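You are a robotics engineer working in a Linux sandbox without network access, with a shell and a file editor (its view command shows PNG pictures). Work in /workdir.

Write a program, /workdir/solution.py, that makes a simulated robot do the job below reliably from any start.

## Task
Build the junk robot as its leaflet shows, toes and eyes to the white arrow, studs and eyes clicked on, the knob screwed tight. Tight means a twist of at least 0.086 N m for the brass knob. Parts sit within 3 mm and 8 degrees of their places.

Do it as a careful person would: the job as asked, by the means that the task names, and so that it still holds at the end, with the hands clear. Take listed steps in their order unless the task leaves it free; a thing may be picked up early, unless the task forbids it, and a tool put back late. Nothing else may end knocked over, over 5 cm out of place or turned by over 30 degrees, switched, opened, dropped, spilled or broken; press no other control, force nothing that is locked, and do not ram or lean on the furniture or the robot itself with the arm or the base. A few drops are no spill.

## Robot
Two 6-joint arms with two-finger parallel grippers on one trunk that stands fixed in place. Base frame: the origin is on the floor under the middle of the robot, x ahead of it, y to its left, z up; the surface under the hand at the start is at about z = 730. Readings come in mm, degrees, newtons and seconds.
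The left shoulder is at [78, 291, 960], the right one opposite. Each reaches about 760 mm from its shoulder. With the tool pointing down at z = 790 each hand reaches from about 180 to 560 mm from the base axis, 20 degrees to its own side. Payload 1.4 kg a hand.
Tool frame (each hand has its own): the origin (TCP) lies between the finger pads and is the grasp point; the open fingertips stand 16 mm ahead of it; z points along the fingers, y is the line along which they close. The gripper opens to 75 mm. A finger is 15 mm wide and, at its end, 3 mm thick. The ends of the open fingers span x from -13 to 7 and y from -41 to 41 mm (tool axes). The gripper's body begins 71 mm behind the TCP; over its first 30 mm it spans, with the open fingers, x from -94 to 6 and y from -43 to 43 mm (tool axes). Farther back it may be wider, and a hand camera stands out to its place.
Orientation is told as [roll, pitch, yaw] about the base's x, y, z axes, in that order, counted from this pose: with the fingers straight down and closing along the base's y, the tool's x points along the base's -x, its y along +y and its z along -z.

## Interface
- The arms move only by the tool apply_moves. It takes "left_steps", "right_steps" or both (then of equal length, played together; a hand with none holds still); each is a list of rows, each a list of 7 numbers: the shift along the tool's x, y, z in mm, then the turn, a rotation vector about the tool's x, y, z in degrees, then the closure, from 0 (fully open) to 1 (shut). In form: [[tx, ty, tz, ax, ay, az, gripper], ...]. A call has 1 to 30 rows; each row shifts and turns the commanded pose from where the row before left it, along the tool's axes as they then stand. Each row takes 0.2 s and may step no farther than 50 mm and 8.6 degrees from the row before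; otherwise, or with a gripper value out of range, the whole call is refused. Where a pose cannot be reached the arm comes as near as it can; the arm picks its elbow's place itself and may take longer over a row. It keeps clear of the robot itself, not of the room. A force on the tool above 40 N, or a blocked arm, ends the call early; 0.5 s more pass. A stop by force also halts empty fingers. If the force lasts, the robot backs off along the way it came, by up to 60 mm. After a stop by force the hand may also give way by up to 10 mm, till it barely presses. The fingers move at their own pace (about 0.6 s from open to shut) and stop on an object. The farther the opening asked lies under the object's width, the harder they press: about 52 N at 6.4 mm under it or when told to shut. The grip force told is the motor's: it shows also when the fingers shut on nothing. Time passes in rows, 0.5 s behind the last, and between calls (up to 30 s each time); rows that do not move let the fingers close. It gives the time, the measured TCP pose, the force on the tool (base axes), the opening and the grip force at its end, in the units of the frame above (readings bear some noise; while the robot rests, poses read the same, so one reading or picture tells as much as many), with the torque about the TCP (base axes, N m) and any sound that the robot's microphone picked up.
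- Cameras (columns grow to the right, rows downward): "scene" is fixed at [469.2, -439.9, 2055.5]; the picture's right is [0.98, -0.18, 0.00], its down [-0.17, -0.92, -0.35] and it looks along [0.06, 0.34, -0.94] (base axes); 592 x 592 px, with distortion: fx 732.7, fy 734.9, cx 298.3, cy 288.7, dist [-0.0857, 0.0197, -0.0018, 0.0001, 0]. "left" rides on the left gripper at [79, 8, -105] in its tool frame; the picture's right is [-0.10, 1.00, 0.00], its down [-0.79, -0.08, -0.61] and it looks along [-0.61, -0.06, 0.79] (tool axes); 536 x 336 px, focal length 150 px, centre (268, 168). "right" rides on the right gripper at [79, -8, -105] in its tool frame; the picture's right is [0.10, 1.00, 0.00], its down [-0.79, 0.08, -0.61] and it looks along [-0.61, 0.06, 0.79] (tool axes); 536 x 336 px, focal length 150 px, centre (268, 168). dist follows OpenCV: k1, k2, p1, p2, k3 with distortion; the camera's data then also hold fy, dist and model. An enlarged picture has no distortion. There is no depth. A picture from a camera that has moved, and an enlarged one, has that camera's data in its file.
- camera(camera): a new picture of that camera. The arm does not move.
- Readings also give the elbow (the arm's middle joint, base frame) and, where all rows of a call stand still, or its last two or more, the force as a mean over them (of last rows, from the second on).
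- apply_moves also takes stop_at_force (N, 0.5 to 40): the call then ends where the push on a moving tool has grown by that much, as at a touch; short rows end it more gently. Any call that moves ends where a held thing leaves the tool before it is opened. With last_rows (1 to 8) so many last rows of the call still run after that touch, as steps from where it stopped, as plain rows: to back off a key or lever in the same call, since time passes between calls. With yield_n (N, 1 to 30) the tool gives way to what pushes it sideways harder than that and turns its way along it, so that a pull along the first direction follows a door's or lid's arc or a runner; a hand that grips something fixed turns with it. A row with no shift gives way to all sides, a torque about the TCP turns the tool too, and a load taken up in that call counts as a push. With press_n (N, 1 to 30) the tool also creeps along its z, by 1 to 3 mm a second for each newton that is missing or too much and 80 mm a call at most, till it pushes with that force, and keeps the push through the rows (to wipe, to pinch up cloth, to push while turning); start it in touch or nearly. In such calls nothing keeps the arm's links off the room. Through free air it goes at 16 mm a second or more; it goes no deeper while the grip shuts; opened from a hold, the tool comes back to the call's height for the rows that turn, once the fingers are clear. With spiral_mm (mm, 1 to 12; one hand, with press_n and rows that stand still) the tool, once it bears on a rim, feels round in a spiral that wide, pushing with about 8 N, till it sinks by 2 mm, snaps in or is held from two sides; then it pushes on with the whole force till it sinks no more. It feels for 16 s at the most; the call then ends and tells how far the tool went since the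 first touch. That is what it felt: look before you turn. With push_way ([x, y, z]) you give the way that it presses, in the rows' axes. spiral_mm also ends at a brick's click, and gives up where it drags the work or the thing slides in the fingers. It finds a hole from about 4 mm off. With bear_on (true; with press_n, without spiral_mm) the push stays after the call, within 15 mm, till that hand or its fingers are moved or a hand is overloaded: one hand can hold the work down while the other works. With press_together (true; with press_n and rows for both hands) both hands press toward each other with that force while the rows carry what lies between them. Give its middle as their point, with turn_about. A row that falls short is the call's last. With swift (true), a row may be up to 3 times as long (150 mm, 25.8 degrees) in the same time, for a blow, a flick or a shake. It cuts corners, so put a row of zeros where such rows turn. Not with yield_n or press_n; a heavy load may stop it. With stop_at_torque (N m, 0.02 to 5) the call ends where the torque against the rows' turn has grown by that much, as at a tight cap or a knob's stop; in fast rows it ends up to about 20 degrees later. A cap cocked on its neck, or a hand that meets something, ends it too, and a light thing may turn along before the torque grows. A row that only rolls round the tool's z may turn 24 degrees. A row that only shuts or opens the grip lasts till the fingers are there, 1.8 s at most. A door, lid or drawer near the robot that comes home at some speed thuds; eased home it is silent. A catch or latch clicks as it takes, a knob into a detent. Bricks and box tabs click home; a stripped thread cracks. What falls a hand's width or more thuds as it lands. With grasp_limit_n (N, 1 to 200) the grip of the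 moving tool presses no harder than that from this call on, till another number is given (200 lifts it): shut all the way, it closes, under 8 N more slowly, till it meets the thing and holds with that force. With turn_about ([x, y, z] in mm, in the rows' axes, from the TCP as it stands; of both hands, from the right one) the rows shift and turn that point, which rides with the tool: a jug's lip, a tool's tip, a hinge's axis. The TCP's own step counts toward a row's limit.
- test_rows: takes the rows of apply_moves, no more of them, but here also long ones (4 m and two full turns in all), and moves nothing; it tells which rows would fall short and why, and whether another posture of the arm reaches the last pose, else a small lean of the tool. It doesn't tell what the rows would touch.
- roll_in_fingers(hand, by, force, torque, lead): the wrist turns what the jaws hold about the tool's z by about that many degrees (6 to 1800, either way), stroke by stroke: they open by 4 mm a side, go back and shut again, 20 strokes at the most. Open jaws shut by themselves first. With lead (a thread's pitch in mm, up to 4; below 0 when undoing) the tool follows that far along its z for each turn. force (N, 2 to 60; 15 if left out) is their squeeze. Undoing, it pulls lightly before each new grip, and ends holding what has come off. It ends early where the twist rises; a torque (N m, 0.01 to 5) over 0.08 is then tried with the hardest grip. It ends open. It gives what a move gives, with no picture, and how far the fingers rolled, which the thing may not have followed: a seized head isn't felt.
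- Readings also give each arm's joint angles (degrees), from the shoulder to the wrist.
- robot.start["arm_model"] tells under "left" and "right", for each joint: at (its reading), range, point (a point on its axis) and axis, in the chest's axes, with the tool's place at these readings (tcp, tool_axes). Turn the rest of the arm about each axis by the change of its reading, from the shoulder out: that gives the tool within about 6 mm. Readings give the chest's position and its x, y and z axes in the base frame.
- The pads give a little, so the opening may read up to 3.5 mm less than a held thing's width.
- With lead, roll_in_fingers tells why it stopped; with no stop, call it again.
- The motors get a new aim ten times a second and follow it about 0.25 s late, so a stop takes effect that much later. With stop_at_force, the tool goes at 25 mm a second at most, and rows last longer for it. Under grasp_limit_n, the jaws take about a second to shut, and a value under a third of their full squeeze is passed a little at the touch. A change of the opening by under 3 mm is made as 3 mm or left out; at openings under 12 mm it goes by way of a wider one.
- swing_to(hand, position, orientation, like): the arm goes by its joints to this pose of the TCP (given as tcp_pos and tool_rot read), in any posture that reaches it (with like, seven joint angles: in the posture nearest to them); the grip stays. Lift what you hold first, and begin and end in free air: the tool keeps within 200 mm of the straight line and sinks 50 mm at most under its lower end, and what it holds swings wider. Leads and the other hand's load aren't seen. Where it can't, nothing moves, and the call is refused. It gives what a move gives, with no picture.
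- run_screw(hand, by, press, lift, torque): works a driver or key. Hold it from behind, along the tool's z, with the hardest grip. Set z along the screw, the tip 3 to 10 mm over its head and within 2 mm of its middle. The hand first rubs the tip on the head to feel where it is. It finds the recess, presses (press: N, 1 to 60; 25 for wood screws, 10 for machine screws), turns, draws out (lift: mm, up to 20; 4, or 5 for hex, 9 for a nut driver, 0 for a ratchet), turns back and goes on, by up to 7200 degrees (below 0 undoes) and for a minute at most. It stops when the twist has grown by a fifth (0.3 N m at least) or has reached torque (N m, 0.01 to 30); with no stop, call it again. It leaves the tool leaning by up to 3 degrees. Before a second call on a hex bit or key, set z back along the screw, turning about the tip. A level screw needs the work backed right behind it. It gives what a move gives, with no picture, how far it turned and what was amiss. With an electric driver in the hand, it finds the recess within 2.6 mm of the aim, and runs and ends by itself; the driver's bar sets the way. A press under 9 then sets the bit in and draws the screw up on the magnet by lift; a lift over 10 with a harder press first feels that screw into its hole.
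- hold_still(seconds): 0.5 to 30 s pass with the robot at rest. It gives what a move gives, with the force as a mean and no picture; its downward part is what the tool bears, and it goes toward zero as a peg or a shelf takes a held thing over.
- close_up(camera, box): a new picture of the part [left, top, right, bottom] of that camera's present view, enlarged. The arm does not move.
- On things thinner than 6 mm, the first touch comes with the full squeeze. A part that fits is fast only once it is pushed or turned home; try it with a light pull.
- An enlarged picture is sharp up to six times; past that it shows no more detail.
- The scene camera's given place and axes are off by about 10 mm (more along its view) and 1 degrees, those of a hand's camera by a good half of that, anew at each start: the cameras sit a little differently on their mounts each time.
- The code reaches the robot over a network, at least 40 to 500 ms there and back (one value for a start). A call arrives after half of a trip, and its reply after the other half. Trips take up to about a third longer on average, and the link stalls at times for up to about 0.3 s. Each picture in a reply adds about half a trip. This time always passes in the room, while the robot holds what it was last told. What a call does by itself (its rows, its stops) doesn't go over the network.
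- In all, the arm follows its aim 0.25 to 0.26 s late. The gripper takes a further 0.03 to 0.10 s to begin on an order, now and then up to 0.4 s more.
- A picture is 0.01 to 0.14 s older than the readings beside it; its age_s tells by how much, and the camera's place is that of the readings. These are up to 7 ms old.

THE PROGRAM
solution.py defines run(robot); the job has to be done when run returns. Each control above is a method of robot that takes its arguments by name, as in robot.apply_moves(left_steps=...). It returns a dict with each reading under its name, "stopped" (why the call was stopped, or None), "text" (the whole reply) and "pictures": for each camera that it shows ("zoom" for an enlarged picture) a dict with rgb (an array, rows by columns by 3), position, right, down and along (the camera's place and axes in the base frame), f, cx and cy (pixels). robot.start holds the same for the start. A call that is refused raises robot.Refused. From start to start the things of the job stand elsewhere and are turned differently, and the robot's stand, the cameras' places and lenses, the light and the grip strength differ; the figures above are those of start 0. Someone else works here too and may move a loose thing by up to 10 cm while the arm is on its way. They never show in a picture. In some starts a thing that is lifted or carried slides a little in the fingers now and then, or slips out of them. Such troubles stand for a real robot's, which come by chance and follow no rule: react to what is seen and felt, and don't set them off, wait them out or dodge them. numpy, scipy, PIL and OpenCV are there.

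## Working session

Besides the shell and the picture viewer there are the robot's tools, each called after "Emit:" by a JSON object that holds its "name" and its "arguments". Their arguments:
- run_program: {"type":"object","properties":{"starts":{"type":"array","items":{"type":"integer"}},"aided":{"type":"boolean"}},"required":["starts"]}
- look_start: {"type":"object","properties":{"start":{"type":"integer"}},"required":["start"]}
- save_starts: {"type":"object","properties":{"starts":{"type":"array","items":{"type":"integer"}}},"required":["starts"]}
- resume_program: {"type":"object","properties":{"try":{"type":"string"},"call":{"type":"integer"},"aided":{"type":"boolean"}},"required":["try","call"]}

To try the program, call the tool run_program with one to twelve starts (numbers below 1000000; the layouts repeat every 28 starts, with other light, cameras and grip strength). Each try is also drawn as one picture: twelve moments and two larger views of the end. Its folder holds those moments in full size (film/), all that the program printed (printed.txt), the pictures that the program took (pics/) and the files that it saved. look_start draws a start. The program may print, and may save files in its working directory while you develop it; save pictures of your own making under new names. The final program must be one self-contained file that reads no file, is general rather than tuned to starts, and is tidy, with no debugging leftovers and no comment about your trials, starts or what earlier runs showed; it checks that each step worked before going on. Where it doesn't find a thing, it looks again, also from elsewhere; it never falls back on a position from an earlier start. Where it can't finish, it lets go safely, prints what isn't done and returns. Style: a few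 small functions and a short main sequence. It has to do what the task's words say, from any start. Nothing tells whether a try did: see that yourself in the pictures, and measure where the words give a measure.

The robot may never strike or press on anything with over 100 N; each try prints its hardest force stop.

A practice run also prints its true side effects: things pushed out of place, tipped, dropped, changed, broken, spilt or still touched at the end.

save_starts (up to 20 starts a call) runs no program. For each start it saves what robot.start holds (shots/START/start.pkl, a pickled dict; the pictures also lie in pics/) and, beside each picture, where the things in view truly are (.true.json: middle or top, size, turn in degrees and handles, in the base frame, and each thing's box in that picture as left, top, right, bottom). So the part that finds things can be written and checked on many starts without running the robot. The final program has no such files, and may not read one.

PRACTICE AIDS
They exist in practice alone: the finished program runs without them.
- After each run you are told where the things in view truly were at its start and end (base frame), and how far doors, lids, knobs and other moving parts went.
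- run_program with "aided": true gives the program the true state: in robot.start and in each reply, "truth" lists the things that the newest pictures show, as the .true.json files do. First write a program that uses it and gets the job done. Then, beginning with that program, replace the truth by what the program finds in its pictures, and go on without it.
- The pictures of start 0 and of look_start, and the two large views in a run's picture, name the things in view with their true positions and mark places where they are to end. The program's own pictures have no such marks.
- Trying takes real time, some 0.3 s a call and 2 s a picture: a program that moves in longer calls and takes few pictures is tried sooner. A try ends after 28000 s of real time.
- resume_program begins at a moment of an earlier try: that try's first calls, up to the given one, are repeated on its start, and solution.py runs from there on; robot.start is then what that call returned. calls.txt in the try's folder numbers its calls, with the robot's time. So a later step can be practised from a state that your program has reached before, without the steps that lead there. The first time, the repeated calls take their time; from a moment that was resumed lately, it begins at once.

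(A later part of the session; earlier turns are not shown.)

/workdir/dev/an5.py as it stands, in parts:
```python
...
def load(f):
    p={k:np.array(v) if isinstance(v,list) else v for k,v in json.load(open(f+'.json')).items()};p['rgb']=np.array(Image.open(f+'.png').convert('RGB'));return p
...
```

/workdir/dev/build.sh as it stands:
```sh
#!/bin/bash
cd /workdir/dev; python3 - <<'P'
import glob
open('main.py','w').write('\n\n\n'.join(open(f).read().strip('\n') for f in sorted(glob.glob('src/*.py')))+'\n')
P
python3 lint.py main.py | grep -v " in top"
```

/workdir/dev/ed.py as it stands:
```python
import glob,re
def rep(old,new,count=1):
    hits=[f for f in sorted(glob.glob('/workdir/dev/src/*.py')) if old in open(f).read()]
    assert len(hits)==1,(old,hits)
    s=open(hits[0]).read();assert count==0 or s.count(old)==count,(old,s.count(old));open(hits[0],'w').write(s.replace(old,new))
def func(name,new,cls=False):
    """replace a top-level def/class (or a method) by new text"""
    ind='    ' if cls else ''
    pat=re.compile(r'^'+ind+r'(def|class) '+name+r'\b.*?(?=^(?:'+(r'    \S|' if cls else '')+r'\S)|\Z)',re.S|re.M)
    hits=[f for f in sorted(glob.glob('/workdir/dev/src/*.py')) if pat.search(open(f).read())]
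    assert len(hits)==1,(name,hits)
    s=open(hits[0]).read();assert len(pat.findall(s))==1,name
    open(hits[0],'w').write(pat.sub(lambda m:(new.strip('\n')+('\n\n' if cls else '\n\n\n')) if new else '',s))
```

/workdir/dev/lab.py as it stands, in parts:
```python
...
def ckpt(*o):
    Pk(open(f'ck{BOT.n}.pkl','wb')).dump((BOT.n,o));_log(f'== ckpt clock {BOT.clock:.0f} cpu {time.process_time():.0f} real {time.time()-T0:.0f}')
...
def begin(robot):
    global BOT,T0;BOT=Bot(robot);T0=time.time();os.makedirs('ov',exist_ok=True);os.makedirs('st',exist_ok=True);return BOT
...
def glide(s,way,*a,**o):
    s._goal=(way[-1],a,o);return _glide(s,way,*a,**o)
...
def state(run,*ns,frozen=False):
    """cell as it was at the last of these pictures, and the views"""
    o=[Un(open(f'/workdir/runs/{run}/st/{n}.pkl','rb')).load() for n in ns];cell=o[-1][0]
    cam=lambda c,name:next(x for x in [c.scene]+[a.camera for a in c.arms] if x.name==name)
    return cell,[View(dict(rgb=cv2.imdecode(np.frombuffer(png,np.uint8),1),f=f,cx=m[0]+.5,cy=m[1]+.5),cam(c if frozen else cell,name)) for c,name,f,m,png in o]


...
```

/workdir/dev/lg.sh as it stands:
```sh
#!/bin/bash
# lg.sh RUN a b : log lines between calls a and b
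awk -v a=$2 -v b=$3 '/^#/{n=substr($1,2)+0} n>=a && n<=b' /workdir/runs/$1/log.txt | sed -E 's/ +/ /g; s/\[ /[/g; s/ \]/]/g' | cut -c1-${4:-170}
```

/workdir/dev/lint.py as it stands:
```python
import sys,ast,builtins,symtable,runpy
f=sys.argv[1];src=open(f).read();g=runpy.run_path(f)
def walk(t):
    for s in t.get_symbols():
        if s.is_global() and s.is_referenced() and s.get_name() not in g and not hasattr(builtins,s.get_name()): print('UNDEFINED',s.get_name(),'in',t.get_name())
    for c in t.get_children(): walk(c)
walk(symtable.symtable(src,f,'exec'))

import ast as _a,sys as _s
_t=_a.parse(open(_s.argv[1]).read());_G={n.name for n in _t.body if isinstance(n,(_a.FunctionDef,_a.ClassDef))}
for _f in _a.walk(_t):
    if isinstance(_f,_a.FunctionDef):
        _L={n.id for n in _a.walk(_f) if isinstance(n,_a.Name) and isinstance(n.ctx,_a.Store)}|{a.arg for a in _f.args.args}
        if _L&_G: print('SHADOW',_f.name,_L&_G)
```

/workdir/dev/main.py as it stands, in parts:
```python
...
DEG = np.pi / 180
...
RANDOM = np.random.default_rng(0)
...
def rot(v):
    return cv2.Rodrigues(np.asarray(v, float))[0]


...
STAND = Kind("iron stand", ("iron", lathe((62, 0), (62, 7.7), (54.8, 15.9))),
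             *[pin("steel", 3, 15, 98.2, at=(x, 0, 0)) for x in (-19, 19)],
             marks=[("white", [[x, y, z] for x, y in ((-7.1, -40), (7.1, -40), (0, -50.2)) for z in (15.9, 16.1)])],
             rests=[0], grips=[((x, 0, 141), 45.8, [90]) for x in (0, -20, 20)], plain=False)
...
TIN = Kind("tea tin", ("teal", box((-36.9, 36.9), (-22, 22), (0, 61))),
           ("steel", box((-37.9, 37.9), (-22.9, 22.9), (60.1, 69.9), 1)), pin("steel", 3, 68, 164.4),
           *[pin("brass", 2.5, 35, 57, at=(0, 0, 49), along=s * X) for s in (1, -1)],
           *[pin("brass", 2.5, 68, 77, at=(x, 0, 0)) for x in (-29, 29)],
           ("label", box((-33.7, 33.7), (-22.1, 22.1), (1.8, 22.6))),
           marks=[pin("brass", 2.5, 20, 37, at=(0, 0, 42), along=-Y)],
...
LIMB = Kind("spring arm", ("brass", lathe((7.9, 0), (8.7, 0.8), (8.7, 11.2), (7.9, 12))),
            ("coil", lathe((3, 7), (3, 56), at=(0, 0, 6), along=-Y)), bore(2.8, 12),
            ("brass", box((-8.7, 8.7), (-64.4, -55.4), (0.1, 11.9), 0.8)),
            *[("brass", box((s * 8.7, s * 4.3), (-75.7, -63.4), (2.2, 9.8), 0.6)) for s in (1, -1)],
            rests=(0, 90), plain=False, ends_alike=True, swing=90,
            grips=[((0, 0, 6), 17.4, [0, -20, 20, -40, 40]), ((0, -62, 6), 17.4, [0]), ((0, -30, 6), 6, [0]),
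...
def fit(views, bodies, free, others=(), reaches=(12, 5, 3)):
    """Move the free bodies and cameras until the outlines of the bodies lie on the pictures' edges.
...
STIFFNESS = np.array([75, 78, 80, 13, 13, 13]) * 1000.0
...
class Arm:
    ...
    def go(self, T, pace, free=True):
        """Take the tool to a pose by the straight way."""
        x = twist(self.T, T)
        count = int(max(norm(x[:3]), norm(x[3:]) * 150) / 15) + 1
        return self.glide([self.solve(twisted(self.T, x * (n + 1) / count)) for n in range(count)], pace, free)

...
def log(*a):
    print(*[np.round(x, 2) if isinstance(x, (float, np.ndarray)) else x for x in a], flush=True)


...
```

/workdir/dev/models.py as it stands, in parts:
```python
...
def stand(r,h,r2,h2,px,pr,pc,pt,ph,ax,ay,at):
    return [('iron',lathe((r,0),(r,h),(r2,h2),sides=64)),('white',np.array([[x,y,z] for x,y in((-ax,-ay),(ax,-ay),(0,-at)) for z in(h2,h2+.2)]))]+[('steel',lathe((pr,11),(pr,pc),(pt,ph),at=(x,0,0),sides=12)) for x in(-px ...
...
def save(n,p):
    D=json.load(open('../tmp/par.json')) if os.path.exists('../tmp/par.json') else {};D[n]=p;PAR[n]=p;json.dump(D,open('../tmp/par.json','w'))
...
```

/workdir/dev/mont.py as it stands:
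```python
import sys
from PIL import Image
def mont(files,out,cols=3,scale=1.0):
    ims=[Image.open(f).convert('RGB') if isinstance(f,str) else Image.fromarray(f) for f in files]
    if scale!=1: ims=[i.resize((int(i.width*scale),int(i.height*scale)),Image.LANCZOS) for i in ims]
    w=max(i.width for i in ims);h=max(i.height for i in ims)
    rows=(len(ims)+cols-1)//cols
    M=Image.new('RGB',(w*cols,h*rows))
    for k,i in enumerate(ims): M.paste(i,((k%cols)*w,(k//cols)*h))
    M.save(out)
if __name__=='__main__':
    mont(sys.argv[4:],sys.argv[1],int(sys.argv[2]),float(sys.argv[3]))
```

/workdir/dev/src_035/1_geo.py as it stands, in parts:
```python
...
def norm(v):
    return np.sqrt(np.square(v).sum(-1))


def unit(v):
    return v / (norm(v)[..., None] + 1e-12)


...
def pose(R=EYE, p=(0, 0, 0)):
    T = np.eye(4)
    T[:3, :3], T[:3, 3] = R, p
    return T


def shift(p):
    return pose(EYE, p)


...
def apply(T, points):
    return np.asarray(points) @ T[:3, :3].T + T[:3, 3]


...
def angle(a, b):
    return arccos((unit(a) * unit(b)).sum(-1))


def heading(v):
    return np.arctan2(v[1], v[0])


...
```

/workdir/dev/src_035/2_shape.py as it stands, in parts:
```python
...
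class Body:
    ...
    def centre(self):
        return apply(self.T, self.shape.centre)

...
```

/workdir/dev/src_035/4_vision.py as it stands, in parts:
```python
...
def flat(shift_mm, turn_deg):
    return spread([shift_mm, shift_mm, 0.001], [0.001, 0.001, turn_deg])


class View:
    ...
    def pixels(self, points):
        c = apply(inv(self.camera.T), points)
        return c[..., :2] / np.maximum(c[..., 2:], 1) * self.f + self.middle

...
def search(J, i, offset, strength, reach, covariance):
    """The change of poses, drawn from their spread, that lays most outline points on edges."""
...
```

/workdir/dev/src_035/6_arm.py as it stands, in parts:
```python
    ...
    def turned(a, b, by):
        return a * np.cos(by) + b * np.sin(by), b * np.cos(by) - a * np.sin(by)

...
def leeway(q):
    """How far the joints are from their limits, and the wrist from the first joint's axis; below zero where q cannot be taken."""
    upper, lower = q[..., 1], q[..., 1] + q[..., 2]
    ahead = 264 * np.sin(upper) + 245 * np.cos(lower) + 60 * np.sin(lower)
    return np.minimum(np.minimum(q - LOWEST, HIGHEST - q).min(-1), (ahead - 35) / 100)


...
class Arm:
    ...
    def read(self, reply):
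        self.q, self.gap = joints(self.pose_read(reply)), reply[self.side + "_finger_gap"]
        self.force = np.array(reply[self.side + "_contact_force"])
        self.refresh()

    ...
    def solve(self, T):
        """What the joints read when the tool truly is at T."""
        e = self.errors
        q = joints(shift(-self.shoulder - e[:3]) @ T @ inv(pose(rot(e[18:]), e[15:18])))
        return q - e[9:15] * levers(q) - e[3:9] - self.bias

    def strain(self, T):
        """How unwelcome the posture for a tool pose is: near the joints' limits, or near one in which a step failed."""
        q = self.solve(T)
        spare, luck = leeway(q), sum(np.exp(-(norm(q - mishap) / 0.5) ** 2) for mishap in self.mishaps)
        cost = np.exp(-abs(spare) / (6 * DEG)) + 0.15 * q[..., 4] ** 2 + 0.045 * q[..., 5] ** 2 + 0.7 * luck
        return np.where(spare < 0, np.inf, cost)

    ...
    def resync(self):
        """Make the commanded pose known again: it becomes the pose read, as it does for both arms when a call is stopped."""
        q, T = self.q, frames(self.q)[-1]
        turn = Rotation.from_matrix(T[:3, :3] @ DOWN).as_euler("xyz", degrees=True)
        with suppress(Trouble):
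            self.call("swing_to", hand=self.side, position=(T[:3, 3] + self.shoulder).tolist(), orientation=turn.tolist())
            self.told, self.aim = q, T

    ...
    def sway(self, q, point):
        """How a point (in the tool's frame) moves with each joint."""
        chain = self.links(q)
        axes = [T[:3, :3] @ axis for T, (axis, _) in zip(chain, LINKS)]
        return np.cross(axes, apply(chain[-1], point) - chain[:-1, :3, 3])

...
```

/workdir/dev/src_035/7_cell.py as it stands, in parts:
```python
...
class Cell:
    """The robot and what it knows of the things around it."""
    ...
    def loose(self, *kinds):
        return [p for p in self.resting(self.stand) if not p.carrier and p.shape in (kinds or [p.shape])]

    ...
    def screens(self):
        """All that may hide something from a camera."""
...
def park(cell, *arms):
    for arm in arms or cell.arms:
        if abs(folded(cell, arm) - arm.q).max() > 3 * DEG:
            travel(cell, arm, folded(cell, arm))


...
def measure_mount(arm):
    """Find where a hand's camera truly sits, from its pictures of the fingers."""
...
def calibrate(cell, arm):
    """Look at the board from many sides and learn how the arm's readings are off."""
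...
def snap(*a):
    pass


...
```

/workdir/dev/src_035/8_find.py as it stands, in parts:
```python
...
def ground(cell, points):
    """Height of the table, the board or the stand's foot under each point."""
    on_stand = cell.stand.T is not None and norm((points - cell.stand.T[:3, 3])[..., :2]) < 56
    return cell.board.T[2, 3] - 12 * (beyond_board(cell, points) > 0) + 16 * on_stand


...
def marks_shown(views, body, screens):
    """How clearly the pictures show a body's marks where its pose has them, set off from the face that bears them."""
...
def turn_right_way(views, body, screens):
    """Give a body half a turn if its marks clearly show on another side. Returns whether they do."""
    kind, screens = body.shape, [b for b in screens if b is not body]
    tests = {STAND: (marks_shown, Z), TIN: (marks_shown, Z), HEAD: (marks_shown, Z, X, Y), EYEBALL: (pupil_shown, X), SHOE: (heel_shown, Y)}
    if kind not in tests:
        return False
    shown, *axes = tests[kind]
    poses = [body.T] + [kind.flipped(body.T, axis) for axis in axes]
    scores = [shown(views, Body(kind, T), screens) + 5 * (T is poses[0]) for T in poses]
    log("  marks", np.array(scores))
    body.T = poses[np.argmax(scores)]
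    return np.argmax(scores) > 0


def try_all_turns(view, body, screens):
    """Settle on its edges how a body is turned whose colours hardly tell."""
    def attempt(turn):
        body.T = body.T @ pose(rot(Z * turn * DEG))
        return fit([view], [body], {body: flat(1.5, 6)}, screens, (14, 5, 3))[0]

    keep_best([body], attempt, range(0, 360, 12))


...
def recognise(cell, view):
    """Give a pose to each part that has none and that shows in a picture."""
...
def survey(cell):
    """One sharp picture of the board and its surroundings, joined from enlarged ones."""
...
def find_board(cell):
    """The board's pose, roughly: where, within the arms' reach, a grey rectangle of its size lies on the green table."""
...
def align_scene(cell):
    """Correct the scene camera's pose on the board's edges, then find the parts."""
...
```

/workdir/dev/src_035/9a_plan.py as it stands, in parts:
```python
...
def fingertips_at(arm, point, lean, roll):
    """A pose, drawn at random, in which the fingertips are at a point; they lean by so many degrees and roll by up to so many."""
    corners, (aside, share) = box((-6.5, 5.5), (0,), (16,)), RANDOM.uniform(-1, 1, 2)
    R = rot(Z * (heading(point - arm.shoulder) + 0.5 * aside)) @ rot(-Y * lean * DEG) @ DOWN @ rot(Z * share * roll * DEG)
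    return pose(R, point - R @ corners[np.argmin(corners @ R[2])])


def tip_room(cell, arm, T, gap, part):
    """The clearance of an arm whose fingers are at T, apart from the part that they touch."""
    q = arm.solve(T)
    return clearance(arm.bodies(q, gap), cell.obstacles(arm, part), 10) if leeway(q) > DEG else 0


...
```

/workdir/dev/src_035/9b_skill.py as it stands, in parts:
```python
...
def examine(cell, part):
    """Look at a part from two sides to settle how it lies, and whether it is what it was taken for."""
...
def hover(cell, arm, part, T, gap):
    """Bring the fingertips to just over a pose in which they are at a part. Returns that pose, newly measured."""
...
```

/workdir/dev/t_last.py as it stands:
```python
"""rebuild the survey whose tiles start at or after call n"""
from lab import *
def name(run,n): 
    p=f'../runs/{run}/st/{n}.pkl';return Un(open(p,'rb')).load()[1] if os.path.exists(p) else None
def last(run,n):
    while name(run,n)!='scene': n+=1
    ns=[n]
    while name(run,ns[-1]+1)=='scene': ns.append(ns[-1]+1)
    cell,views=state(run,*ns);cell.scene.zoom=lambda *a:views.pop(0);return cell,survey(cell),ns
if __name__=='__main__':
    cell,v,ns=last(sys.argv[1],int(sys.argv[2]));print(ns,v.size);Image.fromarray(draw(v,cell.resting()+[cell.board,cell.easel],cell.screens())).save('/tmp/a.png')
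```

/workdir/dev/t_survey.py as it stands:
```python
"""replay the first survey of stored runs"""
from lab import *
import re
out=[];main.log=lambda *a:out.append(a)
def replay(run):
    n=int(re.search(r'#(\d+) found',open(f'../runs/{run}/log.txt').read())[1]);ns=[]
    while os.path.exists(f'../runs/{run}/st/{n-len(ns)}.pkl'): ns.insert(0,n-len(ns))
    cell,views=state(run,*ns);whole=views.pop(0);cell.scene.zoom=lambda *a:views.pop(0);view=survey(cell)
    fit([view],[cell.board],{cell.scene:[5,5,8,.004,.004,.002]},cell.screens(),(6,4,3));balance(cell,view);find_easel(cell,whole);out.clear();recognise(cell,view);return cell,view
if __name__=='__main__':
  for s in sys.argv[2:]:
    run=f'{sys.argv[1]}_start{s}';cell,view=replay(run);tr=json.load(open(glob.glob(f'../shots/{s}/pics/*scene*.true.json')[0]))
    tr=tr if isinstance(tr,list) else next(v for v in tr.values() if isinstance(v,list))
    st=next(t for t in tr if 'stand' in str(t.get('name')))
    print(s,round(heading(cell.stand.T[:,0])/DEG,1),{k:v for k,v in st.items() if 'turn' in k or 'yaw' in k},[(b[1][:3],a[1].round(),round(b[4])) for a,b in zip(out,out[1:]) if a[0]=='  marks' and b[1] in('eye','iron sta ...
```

```bash
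cd /workdir/dev; bash lg.sh 036_start176 1380 1660 170 | grep -v "marks\|tried" | head -70; grep -n "spring arm" ../runs/036_start176/log.txt | head -20 | cut -c1-200
```

```text
#1380 hold 0.51 [0.26 0.07 -0.43 0.03 0.2 0.2]
#1381 laid [-0.62 -0.32 0.04 -0.3 0.05 -0.1] [-1. -1. 0.6]
#1384 sees 0.68 0.87 [0.16 -1.25 -0. 0. -0. -0.59]
#1384 plan 9.0
#1384 take brass knob left lean 7.5 [328.7 -36.13 753.05]
#1390 sees 0.39 0.85 [-0.2 1.91 -0. 0. 0. 3.31]
#1392 sees 0.44 0.85 [0.15 -0.12 0. 0. 0. 0.16]
#1400 trim 7 [0.22 0.82 0.08]
#1401 gap 24.6 25.5 [-1. 1.5 0.]
#1403 hold 0.38 [0.74 -0.38 -0.34 -0.41 2.11 -0.66]
#1407 hold 0.37 [0.06 0.01 -0.08 -0.23 0.02 -0.84]
#1408 laid [-1.82 0.85 0.34 -0.24 0.44 0.27] [-1.2 0.3 1.7]
#1411 sees 0.4 0.84 [0.78 0.39 -0. 0. 0. 1.14]
#1411 plan 9.0
#1411 take collar cog left lean 0.0 [327.55 199.17 748.1]
#1416 sees 0.56 0.75 [-0.29 -0.14 0. 0. -0. -0.21]
#1418 sees 0.59 0.75 [-0.31 0.06 -0. 0. -0. 0.]
#1419 trim 0 [-0.15 -0.81 -0.23]
#1420 gap 14.5 16 [0.1 -0.3 0.]
#1422 hold 0.58 [-0.23 -0.02 0.15 -0.18 -0.21 -0.]
#1428 hold 0.56 [-0.05 -0.02 0.09 0.1 -0.02 0.1]
#1429 laid [1.43 -0.52 0.21 0.01 -0.22 0.1] [-1.9 0.1 -0.7]
#1432 sees 0.57 0.74 [-0.23 -0.45 0. 0. -0. -0.05]
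#1432 plan 9.0
#1432 take collar cog left lean 7.5 [329.48 -19.58 748.1]
#1436 sees 0.58 0.75 [-0.16 0.6 0. -0. -0. 0.04]
#1438 sees 0.59 0.74 [-0.21 0.11 -0. -0. -0. 0.12]
#1445 trim 6 [0.29 0.63 -0.44]
#1446 gap 14.5 16 [0.5 -0.8 0.4]
#1448 hold 0.59 [-0.41 -0.03 -0.05 0.16 -0.22 0.03]
#1453 hold 0.58 [-0.02 -0. 0.06 -0.08 -0.07 -0.03]
#1454 laid [0.69 -1.14 -0.14 -0.43 -0.16 -0.02] [-1.7 0.3 -0.2]
#1457 sees 0.6 0.68 [0.26 1.79 0. -0. 0. 0.3]
#1457 plan 9.0
#1457 take collar cog left lean 0.0 [425.45 239.29 748.1]
#1461 sees 0.57 0.75 [-0.21 -0.76 0. -0. 0. -0.02]
#1463 sees 0.59 0.75 [0.18 -0.65 -0. -0. 0. -0.14]
#1467 trim 3 [-0.48 0.13 -0.64]
#1468 gap 14.5 16 [-2.4 -0.1 -0.1]
#1470 hold 0.58 [0.14 -0.16 0.02 0.55 -0.07 -0.18]
#1475 hold 0.54 [-0.11 -0.01 0.17 0.07 -0.05 0.08]
#1476 laid [-0.56 0.84 0.36 -0.13 0.06 0.1] [-1.1 0.8 -0.8]
#1479 sees 0.54 0.76 [-0.18 -0.12 0. 0. -0. -0.01]
#1479 plan 9.0
#1479 !! Trying again: the spring arm is out of reach
#1495 gone spice tin [391.74 -74.95 760.1]
#1495 best turn 0.64 0.0
#1495 plan 9.0
#1495 take eye right lean 0.0 [256.47 -8.48 747.45]
#1499 sees 0.62 0.66 [-0.03 -0.08 0. 0. -0. 1.16]
#1501 sees 0.6 0.6 [-0.69 0.53 -0. 0. -0. -0.04]
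#1504 trim 2 [-0.37 0.01 0.27]
#1505 gap 17.7 19 [-0.1 0.4 0.6]
#1507 hold 0.43 [-0.89 0.18 1.02 0.14 -0.01 -0.05]
#1510 hold 0.52 [-0.25 0.02 0.26 -0.11 -0.2 0.2]
#1511 laid [-0.38 -1.53 7.54 -0.27 -0.06 -0.16] [-0.3 -0.4 4.1]
#1514 sees 0.62 0.7 [-0.85 1.86 0. 0. -0. -2.5]
#1514 plan 9.0
#1514 take eye right lean 0.0 [368.12 -96.97 747.45]
#1518 sees 0.65 0.65 [0.08 0.3 -0. 0. 0. -0.24]
#1520 sees 0.61 0.6 [-0.19 0.14 -0. 0. -0. -0.17]
#1529 trim 8 [0.17 0.58 -0.46]
#1530 gap 17.7 19 [2. 1.2 0.8]
#1532 hold 0.47 [-0.98 0.05 1.15 0.26 0.01 -0.12]
#1536 hold 0.6 [0.04 -0.02 -0.28 -0.07 -0.8 -0.31]
#1537 laid [-0.63 -0.39 -1.43 -0.06 0. 0.01] [-1.1 -0.4 -0.1]
#1540 sees 0.58 0.85 [-0.28 0.94 -0. -0. -0. -0.27]
#1540 plan 9.0
#1540 take eye right lean 0.0 [438.4 -133.06 747.45]
#1544 sees 0.65 0.81 [0.01 0.46 0. 0. -0. -0.37]
5:#27 found spring arm 0.62 [702.78   0.97 744.18] 10.43 False
8:#27 found spring arm 0.33 [ 573.32 -113.15  748.1 ] 0.0 False
27:#118 examined spring arm 0.65 [702.46   1.26 744.43] [-0.32  0.29  0.24]
29:#125 examined spring arm 0.63 [ 572.72 -112.81  748.78] [-0.61  0.34  0.68]
235:#638 drag spring arm left [673.21   4.12 760.43] [ 5.12 41.15  0.  ] [-28.07  79.51 -43.58  -2.47   3.1   55.17]
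238:#665 found spring arm 0.47 [697.42  10.08 744.87] 74.57 False
240:#672 examined spring arm 0.55 [696.74   8.94 746.96] [-0.68 -1.13  2.09]
241:#672 drag spring arm right [677.54 -11.42 763.26] [  3.36 -53.43   0.  ] [ 26.82  76.93 -41.41  -3.55   5.9  -56.2 ]
244:#694 found spring arm 0.55 [705.05   0.06 743.96] 12.41 False
246:#701 examined spring arm 0.62 [704.56   0.05 743.73] [-0.49 -0.   -0.23]
247:#701 drag spring arm right [698.65 -49.44 748.95] [ 0.66 25.94  0.  ] [ 21.97  78.1  -37.19  -7.57 -16.51  84.76]
250:#726 found spring arm 0.52 [711.85  11.51 736.1 ] 0.0 False
252:#734 examined spring arm 0.56 [711.3   10.68 736.85] [-0.55 -0.82  0.75]
266:#789 take spring arm right lean -165.0 [ 572.72 -112.81  748.1 ]
275:#813 take spring arm left lean -157.5 [494.7  -59.36 748.1 ]
442:#1214 ==== seat 10 spring arm
451:#1230 take spring arm right lean 172.5 [311.58 138.04 748.1 ]
461:#1254 take spring arm right lean 150.0 [286.92  87.6  748.1 ]
479:#1307 ==== seat 11 spring arm
548:#1479 !! Trying again: the spring arm is out of reach
```

```bash
cd /workdir/dev; bash lg.sh 036_start176 625 790 170 | grep -v "marks\|tried" | head -40; grep -h "^#[0-9]* \[" ../runs/036_start176/log.txt | cut -c1-60; ls ../runs/036_start176/ov | awk -F_ '$1>630 && $1<736' | tr '\n' ' '; cat t_rake.py; sed -n 1,40p t_plan.py
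```

```text
#627 trim 13 [0.22 0.05 0.28]
#628 gap 49.3 50 [1.5 0.1 -1.]
#630 hold 0.72 [0.6 0.11 -0.8 -0.41 -0.11 -0.29]
#634 hold 0.72 [-0.15 0.03 0.12 -0.02 -0.19 -0.14]
#635 laid [0.43 0.8 -0.29 0.14 -0.11 0.18] [-0.3 0.2 -0.2]
#638 sees 0.69 0.81 [0.62 0.84 -0. -0. 0. 0.26]
#638 drag spring arm left [673.21 4.12 760.43] [5.12 41.15 0.] [-28.07 79.51 -43.58 -2.47 3.1 55.17]
#646 sees 0.55 0.58 [-0.47 1.11 0.64 1.45 -1.01 -0.23]
#648 trim 1 [-0.01 -0. 2.01]
#665 found spring arm 0.47 [697.42 10.08 744.87] 74.57 False
#672 examined spring arm 0.55 [696.74 8.94 746.96] [-0.68 -1.13 2.09]
#672 drag spring arm right [677.54 -11.42 763.26] [3.36 -53.43 0.] [26.82 76.93 -41.41 -3.55 5.9 -56.2]
#677 sees 0.6 0.68 [0.06 -0.05 -0.18 0.03 -0.65 0.25]
#678 trim 0 [0.47 0.05 0.47]
#694 found spring arm 0.55 [705.05 0.06 743.96] 12.41 False
#701 examined spring arm 0.62 [704.56 0.05 743.73] [-0.49 -0. -0.23]
#701 drag spring arm right [698.65 -49.44 748.95] [0.66 25.94 0.] [21.97 78.1 -37.19 -7.57 -16.51 84.76]
#706 sees 0.63 0.84 [-0.45 -0.13 0.2 -0.09 0.39 0.09]
#708 trim 1 [-0.62 0.25 -1.72]
#726 found spring arm 0.52 [711.85 11.51 736.1] 0.0 False
#734 examined spring arm 0.56 [711.3 10.68 736.85] [-0.55 -0.82 0.75]
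#734 take brass knob right lean 45.0 [645.69 -11.3 753.05]
#741 sees 0.07 0.45 [-0.8 -1.29 -0. 0. -0. -0.09]
#741 !! Trying again: the brass knob does not lie as expected
#764 examined brass knob 0.5 [652.2 -20.5 754.85] [6.51 -9.19 1.8]
#764 take brass knob left lean 97.5 [652.2 -20.5 754.85]
#771 sees 0.48 0.9 [-0.04 -0.21 -0.36 2.58 1.12 0.99]
#773 sees 0.44 0.89 [-0.42 0.36 0.15 -0.28 0.11 0.33]
#780 trim failed 6 [-1.48 0.32 -1.81]
#781 gap 24.4 25.5 [1.1 -1.1 -1.]
#783 hold 0.43 [0.41 -0.05 0.01 -0.29 -0.01 -0.67]
#786 hold 0.38 [0.14 0.08 -0.18 -0.08 -0.67 0.4]
#787 laid [-0.22 -0.36 1.09 -0.29 -0.16 0.05] [-1.3 2. -0.7]
#789 take spring arm right lean -165.0 [572.72 -112.81 748.1]
#53 [-26.85 -20.14   1.37] [ 0.55 -0.28  0.21 -0.41  1.47  2
#84 [ -5.48 -18.87   0.21] [ 1.57  0.19  0.18  2.42 -2.03  0
0633_hand.jpg 0634_hold.jpg 0638_see.jpg 0645_hand.jpg 0646_see.jpg 0668_hand.jpg 0671_hand.jpg 0672_exam.jpg 0676_hand.jpg 0677_see.jpg 0697_hand.jpg 0700_hand.jpg 0701_exam.jpg 0705_hand.jpg 0706_see.jpg 0729_hand.jpg 0733_hand.jpg 0734_exam.jpg from lab import *
import re
main.log=lambda *a:0
for f in sorted(glob.glob('../runs/03*_start*/log.txt')):
    run=f.split('/')[2];seen=set()
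    for n,name in re.findall(r'#(\d+) drag (.*?) (?:left|right)',open(f).read())[:3]:
        n=max(k for k in range(int(n)+1) if os.path.exists(f'../runs/{run}/st/{k}.pkl'));n=next(k for k in range(n+1,n+30) if os.path.exists(f'../runs/{run}/st/{k}.pkl'))
        cell,(v,)=state(run,n);up(cell)
        part=min((p for p in cell.loose() if p.shape.name==name),key=lambda p:norm(v.pixels(p.centre)-v.size/2))
        t=time.process_time();R=list(rakes(cell,part,0));w=best_drag(cell,part)
        print(run[9:],n,name,part.centre.round(),'board',apply(inv(cell.board.T),part.centre).round(),len(R),w and (w[0].side,(apply(w[1],Z*16)-part.centre).round(),w[2].round(),round(angle(w[1][:3,2],-Z)/DEG),bites(part,w[1],unit(w[2])).round(1)),'%.0fs'%(time.process_time()-t))
from lab import *
class Fake:
    def __init__(s,k): s.start=pickle.load(open(f'../shots/{k}/start.pkl','rb'))
LOG=[];main.log=lambda *a:LOG.append(a)
def world(k):
  cell=Cell(Fake(k));find_board(cell);v=View(cell.scene.data,cell.scene);v.pixels=cell.scene.pixels;find_easel(cell,v)
  for t in json.load(open(glob.glob(f'../shots/{k}/**/*scene*.true.json',recursive=True)[0]))['things']:
    p=next(p for p in cell.parts if p.T is None and p.shape.name==t['name'].replace(' cotton',''));R=rot(Z*t['yaw']*DEG);c=np.array(t['centre'])
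    if p.shape is not HEAD:
        l=apply(inv(cell.board.T),c);n=(abs(l[:2])-[250,165]).argmax();R=rot(np.cross(Z,cell.board.T[:3,n]*np.sign(l[n]))*t['tilt']*DEG)@R
    p.T=pose(R,c-R@p.shape.centre);settle(cell,p,c+Z*1000)
  for p in cell.parts:
    while p.T is None:
        T=cell.board.T@shift(RANDOM.uniform([-235,-150,0],[235,150,0]))
        if clearance([Body(p.shape,T)],cell.resting())>14 and T[0,3]>195: p.T=T
  for p in cell.parts: p.sure=True
  return cell

def plan(cell,first=0):
  st=cell.stand;t0=time.process_time()
  def turn(cell,w):
    while abs(w)>.05:
        g,t=turning_grip(cell,st,w);st.T=st.T@pose(rot(Z*t));w-=t;print(f'<{g.arm.side[0]}{t/DEG:.0f}>',end='')
  def drag(cell,part,arm,T,pull):
    part.T=shift(.85*pull)@part.T;settle(cell,part,part.centre+Z*1000);print(f'({part.shape.name[-3:]} {arm.side[0]}{norm(pull):.0f})',end='')
  def lift(cell,g,part):
    g.arm.p=part;print(f'[{"" if part.shape is s.kind else part.shape.name[-3:]+" "}{g.arm.side[0]}{angle(g.local[:3,2],-Z)/DEG*np.sign(-g.local[2,0]):.0f}{"" if g.width==part.shape.grips[0][1] else "w%d"%g.width}]',end='')
  def lay_down(cell,arm,T):
    p=arm.p;up=T[2,:3];k=p.shape;p.regrips+=1
    ups=[rot(Z*(heading(up)-heading(r[2]))*k.plain)@r[2] for r in k.rests+[DOWN]*k.ends_alike+[rot(-Y*np.pi/2)]*(k is LIMB)];u=max(ups,key=lambda u:u@up)
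    p.T=T@about(k.centre,unit(np.cross(up,u))*-angle(up,u));settle(cell,p,p.centre+Z*1000)
    if k.tilt(T)>.01: print('>%.0f>%.0f'%(k.tilt(T)/DEG,k.tilt(p.T)/DEG),end='')
  main.turn_stand,main.drag,main.lift,main.lay_down=turn,drag,lift,lay_down
  for s in cell.seats[first:]:
    print(s.kind.name.split()[-1],end='')
    try:
      prepare(cell,s);part=fetch(cell,s).arm.p
      if LOG[-1][1]>1.5: print('%.1f'%LOG[-1][1],end='')
    except Trouble as e: print('FAIL',e,end='');part=cell.loose(s.kind)[0];Pk(open(f'/workdir/tmp/fail.pkl','wb')).dump((0,(cell,s)))
    part.T=s.at();part.attach(s.host);print(end=' ',flush=True)
```

```bash
cd /workdir/dev; R=../runs/036_start176/ov; python3 mont.py /tmp/m.png 2 1 $R/0646_see.jpg $R/0677_see.jpg $R/0706_see.jpg $R/0729_hand.jpg; python3 - <<'E'
from t_last import *
ims=[]
for n in (80,650,680,710):
    cell,v,ns=last('036_start176',n);p=v.pixels(np.array([660,0,745.])).astype(int);c=v.rgb[max(p[1]-230,0):p[1]+230,p[0]-240:p[0]+240];ims.append(cv2.resize(c,(480,460)))
Image.fromarray(np.vstack([np.hstack(ims[:2]),np.hstack(ims[2:])])).save('/tmp/a.png')
E
cat > t_.py <<'E'
from t_plan import *
for k in list(range(24))+[52,53,54,55]:
    th=json.load(open(glob.glob(f'../shots/{k}/**/*scene*.true.json',recursive=True)[0]))['things']
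    o=[]
    for t in th:
        c=np.array(t['centre']);d=min(norm(c[:2]-[60,s*300]) for s in(1,-1))
        if d>640: o.append(f"{t['name'][-6:]} {c.round()} d{d:.0f} yaw{t['yaw']:.0f} tilt{t['tilt']:.0f}")
    print(k%28,o)
E
python3 t_.py
```

```text
0 ['ng arm [739. -52. 748.] d723 yaw-161 tilt0', 'ce tin [660.   7. 760.] d668 yaw-45 tilt90']
1 ['ng arm [668.  -8. 748.] d674 yaw-45 tilt0']
2 []
3 ['a bead [634.  -1. 749.] d647 yaw-121 tilt0', 'ng arm [737.  19. 744.] d733 yaw-98 tilt11']
4 ['ng arm [649.   3. 744.] d660 yaw-82 tilt11']
5 ['ng arm [660.  35. 748.] d656 yaw145 tilt0']
6 ['n reel [681.  16. 758.] d683 yaw174 tilt0', 'ng arm [703.  98. 748.] d674 yaw-45 tilt0', 'ng arm [739.  29. 745.] d731 yaw-129 tilt12']
7 []
8 ['ng arm [722.   8. 744.] d724 yaw-124 tilt11']
9 ['ng arm [659.  23. 748.] d660 yaw143 tilt0']
10 ['ng arm [667. -45. 744.] d658 yaw22 tilt14']
11 []
12 ['ng arm [723.   7. 736.] d725 yaw142 tilt0']
13 []
14 []
15 ['ng arm [684.  39. 744.] d676 yaw-98 tilt11']
16 []
17 ['r shoe [699. -45. 748.] d688 yaw175 tilt0', 'ce tin [695. 113. 760.] d662 yaw-45 tilt90']
18 []
19 []
20 ['ng arm [672. -30. 745.] d669 yaw71 tilt6']
21 ['ng arm [668.  -8. 748.] d674 yaw-45 tilt0']
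22 ['ng arm [708.  85. 746.] d683 yaw173 tilt5']
23 ['ng arm [668.  -8. 748.] d674 yaw-45 tilt0', 'ng arm [ 680. -107.  744.] d649 yaw-106 tilt11']
24 []
25 []
26 ['ng arm [711.   9. 748.] d713 yaw-46 tilt0']
27 ['ng arm [701. -12. 744.] d703 yaw-92 tilt11']
```

View /tmp/a.png

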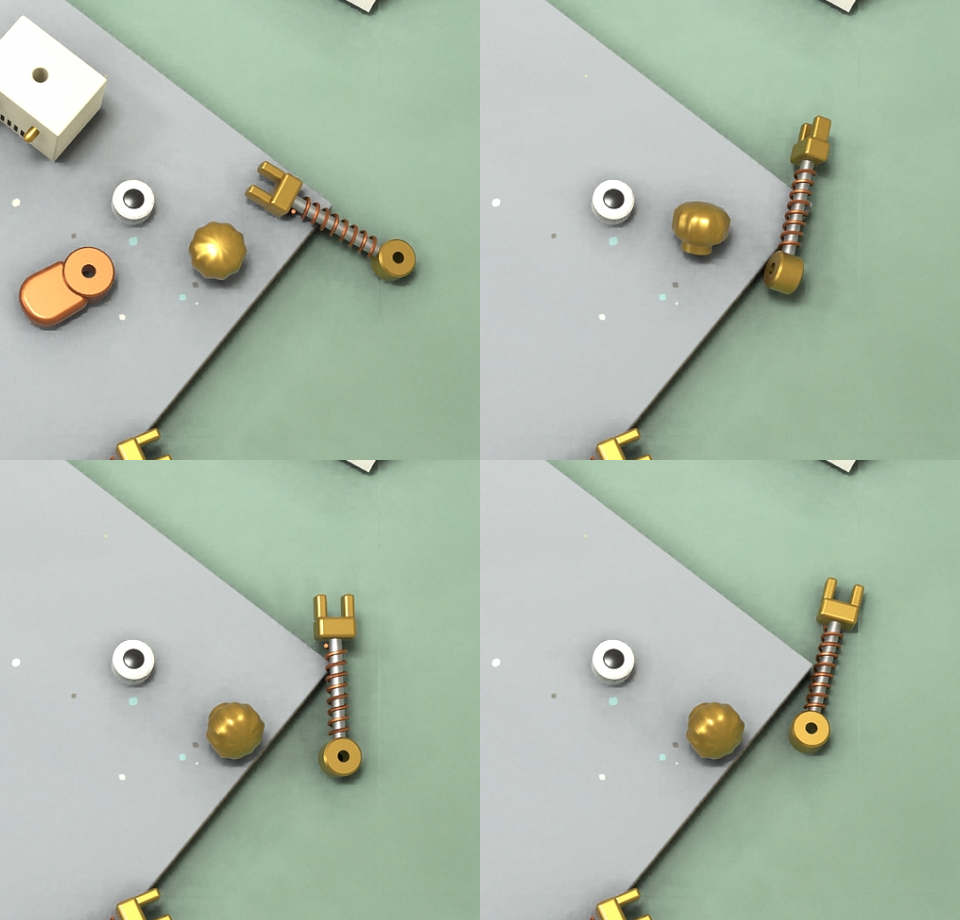

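```bash
cd /workdir/dev; cat > e_.py <<'E'
from ed import *
rep('''    """Settle on its edges how a body is turned whose colours hardly tell."""
    def attempt(turn):
        body.T = body.T @ pose(rot(Z * turn * DEG))
        return fit([view], [body], {body: flat(1.5, 6)}, screens, (14, 5, 3))[0]
''','''    """Settle on its rods and its arrow how the stand is turned."""
    def attempt(turn):
        body.T = body.T @ pose(rot(Z * turn * DEG))
        return fit([view], [body], {body: flat(1.5, 6)}, screens, (14, 5, 3))[0] + marks_shown([view], body, screens) / 200
''')
rep('tests = {STAND: (marks_shown, Z), TIN:','tests = {TIN:')
E
python3 e_.py; bash build.sh
cat > t_.py <<'E'
from t_survey import *
import re
for run in ['036_start184','036_start172','034_start166','034_start167','030_start14','030_start21']:
    cell,view=replay(run);old=state(run,int(re.search(r'#(\d+) == ckpt',open(f'../runs/{run}/log.txt').read())[1]))[0] if 0 else None
    print(run,round(heading(cell.stand.T[:,0])/DEG,1),round(marks_shown([view],cell.stand,cell.screens()),1))
E
python3 t_.py
cat > exp2.py <<'E'
from lab import *
import lab
def run(robot):
    cell=Cell(begin(robot));find_board(cell)
    for arm in cell.arms: arm.resync();measure_mount(arm)
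    park(cell);align_scene(cell)
    for arm in cell.arms: calibrate(cell,arm)
    for p in cell.loose(LIMB): examine(cell,p)
    ckpt(cell,cell.seats)
    limbs=sorted(cell.loose(LIMB),key=lambda p:-p.centre[0])
    for part,force in [(limbs[0],3),(limbs[1],2),(limbs[0],6)]:
      try:
        trials=[]
        for arm in cell.arms*1500:
            end=RANDOM.integers(2);top=apply(part.T,[0,[-1,-60][end],12*(part.T[2,2]>0)])
            T=fingertips_at(arm,top,RANDOM.uniform(20,65),85);pull=unit((arm.shoulder-top)*[1,1,0])*30
            if leeway(arm.solve(T))>DEG and ground(cell,top+pull)<=ground(cell,top):
                trials.append((arm.strain(T)+norm(top-arm.shoulder)/50,arm,T,pull,end))
        _,arm,T,pull,end=next(t for t in sorted(trials,key=lambda t:t[0]) if all(tip_room(cell,t[1],shift(t[3]*s)@t[2],2,part)>1 for s in(0,.5,1)))
        log('press',arm.side,end,force,T[:3,3],pull,arm.solve(T)/DEG,angle(T[:3,2],-Z)/DEG)
        T=hover(cell,arm,part,T,2);before=part.T
        arm.go(shift(-Z)@T,5,free=False)
        way=[arm.solve(shift(s)@T) for s in np.linspace(0,pull,6)]
        way=[q+(-Z*force)@arm.sway(q,Z*16).T/STIFFNESS for q in way]
        arm.glide(way[:1],8,False);a=apply(arm.T,Z*16);snap('press',cell,[arm.camera.view(part.centre,60)],[part])
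        arm.glide(way[1:],6,False);log('tip moved',apply(arm.T,Z*16)-a,arm.force);snap('press',cell,[arm.camera.view(part.centre,60)],[part])
        arm.go(shift(Z*45)@arm.T,12)
        part.T=None;park(cell);recognise(cell,survey(cell));examine(cell,part)
        log('RESULT',[apply(part.T,[0,y,6])-apply(before,[0,y,6]) for y in(0,-60)])
      except Exception: traceback.print_exc(file=sys.stdout)
E
cp /workdir/solution.py /workdir/dev/wrapper.py
cat > /workdir/solution.py <<'E'
import sys; sys.path.insert(0,'/workdir/dev')
from exp2 import run
E
```

```text
036_start184 -48.3 21.0
036_start172 -133.3 22.2
034_start166 -46.1 22.5
034_start167 -46.1 16.7
030_start14 -45.9 22.5
030_start21 -46.1 22.8
```

Emit:
{"name": "run_program", "arguments": {"starts": [176,12]}}

```text
start 176: the program ran to its end; ended at 342 s after 166 calls; force stops 0; side effects: none; picture: runs/037_start176/film.png
truly, at the start (base frame, mm): iron stand middle [456.0, 103.0, 791.0], turned -45.0 degrees; copper shoe middle [596.0, -12.0, 748.0], turned -66.0 degrees; red cotton reel middle [484.0, -17.0, 758.0], turned -71.0 degrees; china bead middle [233.0, 29.0, 741.0], turned -29.0 degrees; copper shoe middle [488.0, -184.0, 748.0], turned 78.0 degrees; red cotton reel middle [363.0, 138.0, 758.0], turned -157.0 degrees; china bead middle [512.0, -54.0, 749.0], turned 154.0 degrees; tea tin middle [382.0, 280.0, 824.0], turned -45.0 degrees; spring arm middle [591.0, -103.0, 748.0], turned 108.0 degrees; spring arm middle [722.0, 8.0, 744.0], turned -124.0 degrees; red cog middle [302.0, 80.0, 748.0], turned 153.0 degrees; collar cog middle [352.0, 212.0, 748.0], turned -76.0 degrees; spice tin middle [589.0, 77.0, 760.0], turned -45.0 degrees; bell dome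 middle [299.0, 245.0, 753.0], turned -45.0 degrees; blue bead middle [491.0, 199.0, 749.0], turned -60.0 degrees; shoulder stud middle [383.0, 22.0, 748.0], turned 57.0 degrees
truly, at the end (base frame, mm): iron stand middle [456.0, 103.0, 791.0], turned -45.0 degrees; copper shoe middle [596.0, -12.0, 748.0], turned -66.0 degrees; red cotton reel middle [484.0, -17.0, 758.0], turned -71.0 degrees; china bead middle [233.0, 29.0, 741.0], turned -29.0 degrees; copper shoe middle [488.0, -184.0, 748.0], turned 78.0 degrees; red cotton reel middle [363.0, 138.0, 758.0], turned -157.0 degrees; china bead middle [512.0, -54.0, 749.0], turned 154.0 degrees; tea tin middle [382.0, 280.0, 824.0], turned -45.0 degrees; spring arm middle [591.0, -104.0, 748.0], turned 108.0 degrees; spring arm middle [700.0, 18.0, 746.0], turned -125.0 degrees; red cog middle [302.0, 80.0, 748.0], turned 153.0 degrees; collar cog middle [352.0, 212.0, 748.0], turned -76.0 degrees; spice tin middle [588.0, 78.0, 760.0], turned -45.0 degrees; bell dome middle [299.0, 245.0, 753.0], turned -45.0 degrees; blue bead middle [491.0, 199.0, 749.0], turned -60.0 degrees; shoulder stud middle [383.0, 22.0, 748.0], turned 57.0 degrees
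 0.1  -0.44 -0.23  1.52  2.38  0.    0.15  0.55  3.27 -0.56  0.  ] [ 1.22 -0.02 -0.86] [ 0.   -0.2   0.04]
#76 [ -6.09 -18.8    0.52] [ 1.65  0.4   0.07  2.36 -2.01  0.18  0.   -0.15 -0.11  1.54  3.77  0.  ] [ 0.43 -0.08 -0.8 ] [ 0.   -0.23  0.01]
#82   tried 11 [(' arm', 0.64, 169), (' arm', 0.64, 10), (' arm', 0.63, 10), (' arm', 0.27, 171), (' arm', 0.23, 171), (' arm', 0.22, 28)]
#82 examined spring arm 0.64 [703.06   0.43 745.52] [ 0.27 -0.56  1.37]
#88   tried 10 [(' arm', 0.64, 0), (' arm', 0.14, 165), (' arm', 0.11, 44), (' arm', 0.08, 88), (' arm', 0.08, 169), (' arm', 0.07, 101)]
#88 examined spring arm 0.64 [ 572.72 -112.73  749.06] [-0.52  0.39  0.96]
#88 == ckpt clock 159 cpu 25 real 90
#88 press left 1 3 [669.91  16.   767.87] [-27.26  12.53   0.  ] [-25.12  74.24 -33.87  -9.28  -4.57  45.78] 58.96
#96   sees 0.57 0.54 [-0.62  2.03  0.56  0.79 -0.62  0.28]
#98   trim 1 [-0.2   0.24 -3.62]
#102 tip moved [-22.89  10.7   -0.08] [ 0.8 -0.7  2.7]
#117 found spring arm 0.61 [680.05  10.16 747.9 ] 0.0 False
#124   tried 17 [(' arm', 0.6, 4), (' arm', 0.3, 175), (' arm', 0.23, 91), (' arm', 0.23, 0), (' arm', 0.21, 1), (' arm', 0.19, 174)]
#124 examined spring arm 0.6 [679.37  10.87 746.92] [-0.67  0.7  -0.98]
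#124 RESULT [array([-23.01,   7.6 ,   4.67]), array([-22.96,   9.3 ,  -2.1 ])]
#124 press right 0 2 [ 534.62 -125.38  769.19] [-28.17 -10.33   0.  ] [ 21.27  43.72  15.73 -17.85  -0.49  -2.5 ] 45.77
#130   sees 0.66 0.82 [ 0.16 -0.25  0.    0.   -0.    0.03]
#132   trim 1 [-0.18 -0.31 -1.56]
#136 tip moved [-36.97 -15.28 -11.44] [ 0.4  0.4 -1.5]
#153 found spring arm 0.34 [ 572.92 -113.18  748.1 ] 0.0 False
#160   tried 11 [(' arm', 0.64, 179), (' arm', 0.39, 173), (' arm', 0.19, 10), (' arm', 0.12, 15), (' arm', 0.11, 154), (' arm', 0.08, 175)]
#160 examined spring arm 0.64 [ 572.68 -112.84  748.67] [-0.24  0.34  0.57]
#160 RESULT [array([-0.17,  0.05, -0.  ]), array([-0.21,  0.18, -0.  ])]
#160 press left 1 6 [646.36  25.04 767.29] [-27.26  12.52   0.  ] [-27.57  70.54 -28.63  -8.77   9.85  23.14] 57.63
#166 gone spring arm [679.37  10.87 746.92]
Traceback (most recent call last):
  File "/workdir/dev/exp2.py", line 21, in run
    T=hover(cell,arm,part,T,2);before=part.T
  File "/workdir/dev/main.py", line 2071, in hover
    measure(cell, arm, part, 2.0)
    ~~~~~~~^^^^^^^^^^^^^^^^^^^^^^
  File "/workdir/dev/main.py", line 1949, in measure
    raise Trouble(f"the {part.shape.name} has been moved")
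main.Trouble: the spring arm has been moved

start 12: the program ran to its end; ended at 202 s after 120 calls; force stops 0; side effects: none; picture: runs/037_start12/film.png
truly, at the start (base frame, mm): iron stand middle [473.0, 153.0, 791.0], turned 56.0 degrees; copper shoe middle [352.0, -75.0, 748.0], turned -143.0 degrees; red cotton reel middle [422.0, 49.0, 758.0], turned -31.0 degrees; china bead middle [366.0, 98.0, 749.0], turned -169.0 degrees; copper shoe middle [320.0, 15.0, 748.0], turned -79.0 degrees; red cotton reel middle [586.0, -6.0, 758.0], turned 39.0 degrees; china bead middle [488.0, -91.0, 749.0], turned 148.0 degrees; tea tin middle [350.0, 340.0, 824.0], turned 118.0 degrees; spring arm middle [645.0, -51.0, 746.0], turned 92.0 degrees; spring arm middle [723.0, 7.0, 736.0], turned 142.0 degrees; red cog middle [549.0, 33.0, 748.0], turned 121.0 degrees; collar cog middle [280.0, 82.0, 748.0], turned -72.0 degrees; spice tin middle [589.0, 77.0, 760.0], turned -45.0 degrees; bell dome middle [299.0, 245.0, 753.0], turned -45.0 degrees; blue bead middle [240.0, 43.0, 749.0], turned -83.0 degrees; shoulder stud middle [252.0, 185.0, 748.0], turned -145.0 degrees
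truly, at the end (base frame, mm): iron stand middle [473.0, 153.0, 791.0], turned 56.0 degrees; copper shoe middle [352.0, -75.0, 748.0], turned -143.0 degrees; red cotton reel middle [422.0, 49.0, 758.0], turned -31.0 degrees; china bead middle [366.0, 98.0, 749.0], turned -169.0 degrees; copper shoe middle [320.0, 15.0, 748.0], turned -79.0 degrees; red cotton reel middle [586.0, -6.0, 758.0], turned 39.0 degrees; china bead middle [488.0, -91.0, 749.0], turned 148.0 degrees; tea tin middle [350.0, 340.0, 824.0], turned 118.0 degrees; spring arm middle [644.0, -53.0, 746.0], turned 92.0 degrees; spring arm middle [723.0, 7.0, 736.0], turned 142.0 degrees; red cog middle [549.0, 33.0, 748.0], turned 121.0 degrees; collar cog middle [280.0, 82.0, 748.0], turned -72.0 degrees; spice tin middle [589.0, 77.0, 760.0], turned -45.0 degrees; bell dome middle [299.0, 245.0, 753.0], turned -45.0 degrees; blue bead middle [240.0, 43.0, 749.0], turned -83.0 degrees; shoulder stud middle [252.0, 185.0, 748.0], turned -145.0 degrees
.1 ] 0.0 True
#24   marks [ 26.47 -21.59]
#24 found eye 0.51 [705.01  59.61 747.45] 0.0 True
#24   marks [ 15. -10.]
#24 found copper shoe 0.48 [374.63 -53.73 748.15] 0.0 False
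#24 found brass knob 0.48 [ 556.51 -105.51  753.05] 0.0 False
#24   marks [ 15. -10.]
#24 found copper shoe 0.43 [341.77  36.35 748.15] 0.0 False
#24   marks [ 28.65 -23.66]
#24 found eye 0.42 [414.74  43.27 747.45] 0.0 False
#48 [19.27 13.92 -0.86] [ 0.74  0.09 -0.33  1.33  1.47  4.02  0.    0.23 -0.54  4.04 -0.73  0.  ] [ 1.24 -0.33 -0.9 ] [ 0.01 -0.45  0.11]
#75 [36.76 13.88 -0.9 ] [ 1.22  0.59 -0.48  2.85 -1.03  2.67  0.   -0.02  0.18  1.75  3.51  0.  ] [ 0.78  0.34 -1.04] [ 0.02 -0.19  0.01]
#81   tried 14 [(' arm', 0.62, 4), (' arm', 0.61, 175), (' arm', 0.43, 3), (' arm', 0.38, 2), (' arm', 0.21, 14), (' arm', 0.17, 168)]
#81 examined spring arm 0.62 [667.66 -24.19 746.49] [-0.21 -0.3  -0.06]
#87   tried 25 [(' arm', 0.55, 0), (' arm', 0.16, 22), (' arm', 0.15, 11), (' arm', 0.15, 150), (' arm', 0.14, 25), (' arm', 0.12, 34)]
#87 examined spring arm 0.55 [744.65  34.29 737.8 ] [-1.16 -1.37  0.79]
#87 == ckpt clock 152 cpu 26 real 90
Traceback (most recent call last):
  File "/workdir/dev/exp2.py", line 19, in run
    _,arm,T,pull,end=next(t for t in sorted(trials,key=lambda t:t[0]) if all(tip_room(cell,t[1],shift(t[3]*s)@t[2],2,part)>1 for s in(0,.5,1)))
                     ~~~~^^^^^^^^^^^^^^^^^^^^^^^^^^^^^^^^^^^^^^^^^^^^^^^^^^^^^^^^^^^^^^^^^^^^^^^^^^^^^^^^^^^^^^^^^^^^^^^^^^^^^^^^^^^^^^^^^^^^^^
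StopIteration
#87 press right 0 2 [629.13 -29.69 770.07] [-27.08 -12.9    0.  ] [23.73 55.78 -9.15 -5.42  2.16  2.15] 45.98
#92   sees 0.59 0.8 [-0.16  0.05 -0.18 -0.61  0.15 -0.05]
#94   trim 1 [ 0.66  0.48 -1.57]
#98 tip moved [-32.67 -16.49 -10.75] [ 1.4 -0.6 -0.5]
#113 found spring arm 0.62 [666.62 -25.06 746.68] 4.26 False
#120   tried 10 [(' arm', 0.64, 4), (' arm', 0.63, 175), (' arm', 0.19, 141), (' arm', 0.16, 153), (' arm', 0.12, 27), (' arm', 0.1, 165)]
#120 examined spring arm 0.64 [666.03 -25.58 746.72] [-0.59 -0.52  0.05]
#120 RESULT [array([-1.47, -1.6 ,  0.5 ]), array([-1.48, -1.31,  0.56])]
Traceback (most recent call last):
  File "/workdir/dev/exp2.py", line 19, in run
    _,arm,T,pull,end=next(t for t in sorted(trials,key=lambda t:t[0]) if all(tip_room(cell,t[1],shift(t[3]*s)@t[2],2,part)>1 for s in(0,.5,1)))
                     ~~~~^^^^^^^^^^^^^^^^^^^^^^^^^^^^^^^^^^^^^^^^^^^^^^^^^^^^^^^^^^^^^^^^^^^^^^^^^^^^^^^^^^^^^^^^^^^^^^^^^^^^^^^^^^^^^^^^^^^^^^
StopIteration
```

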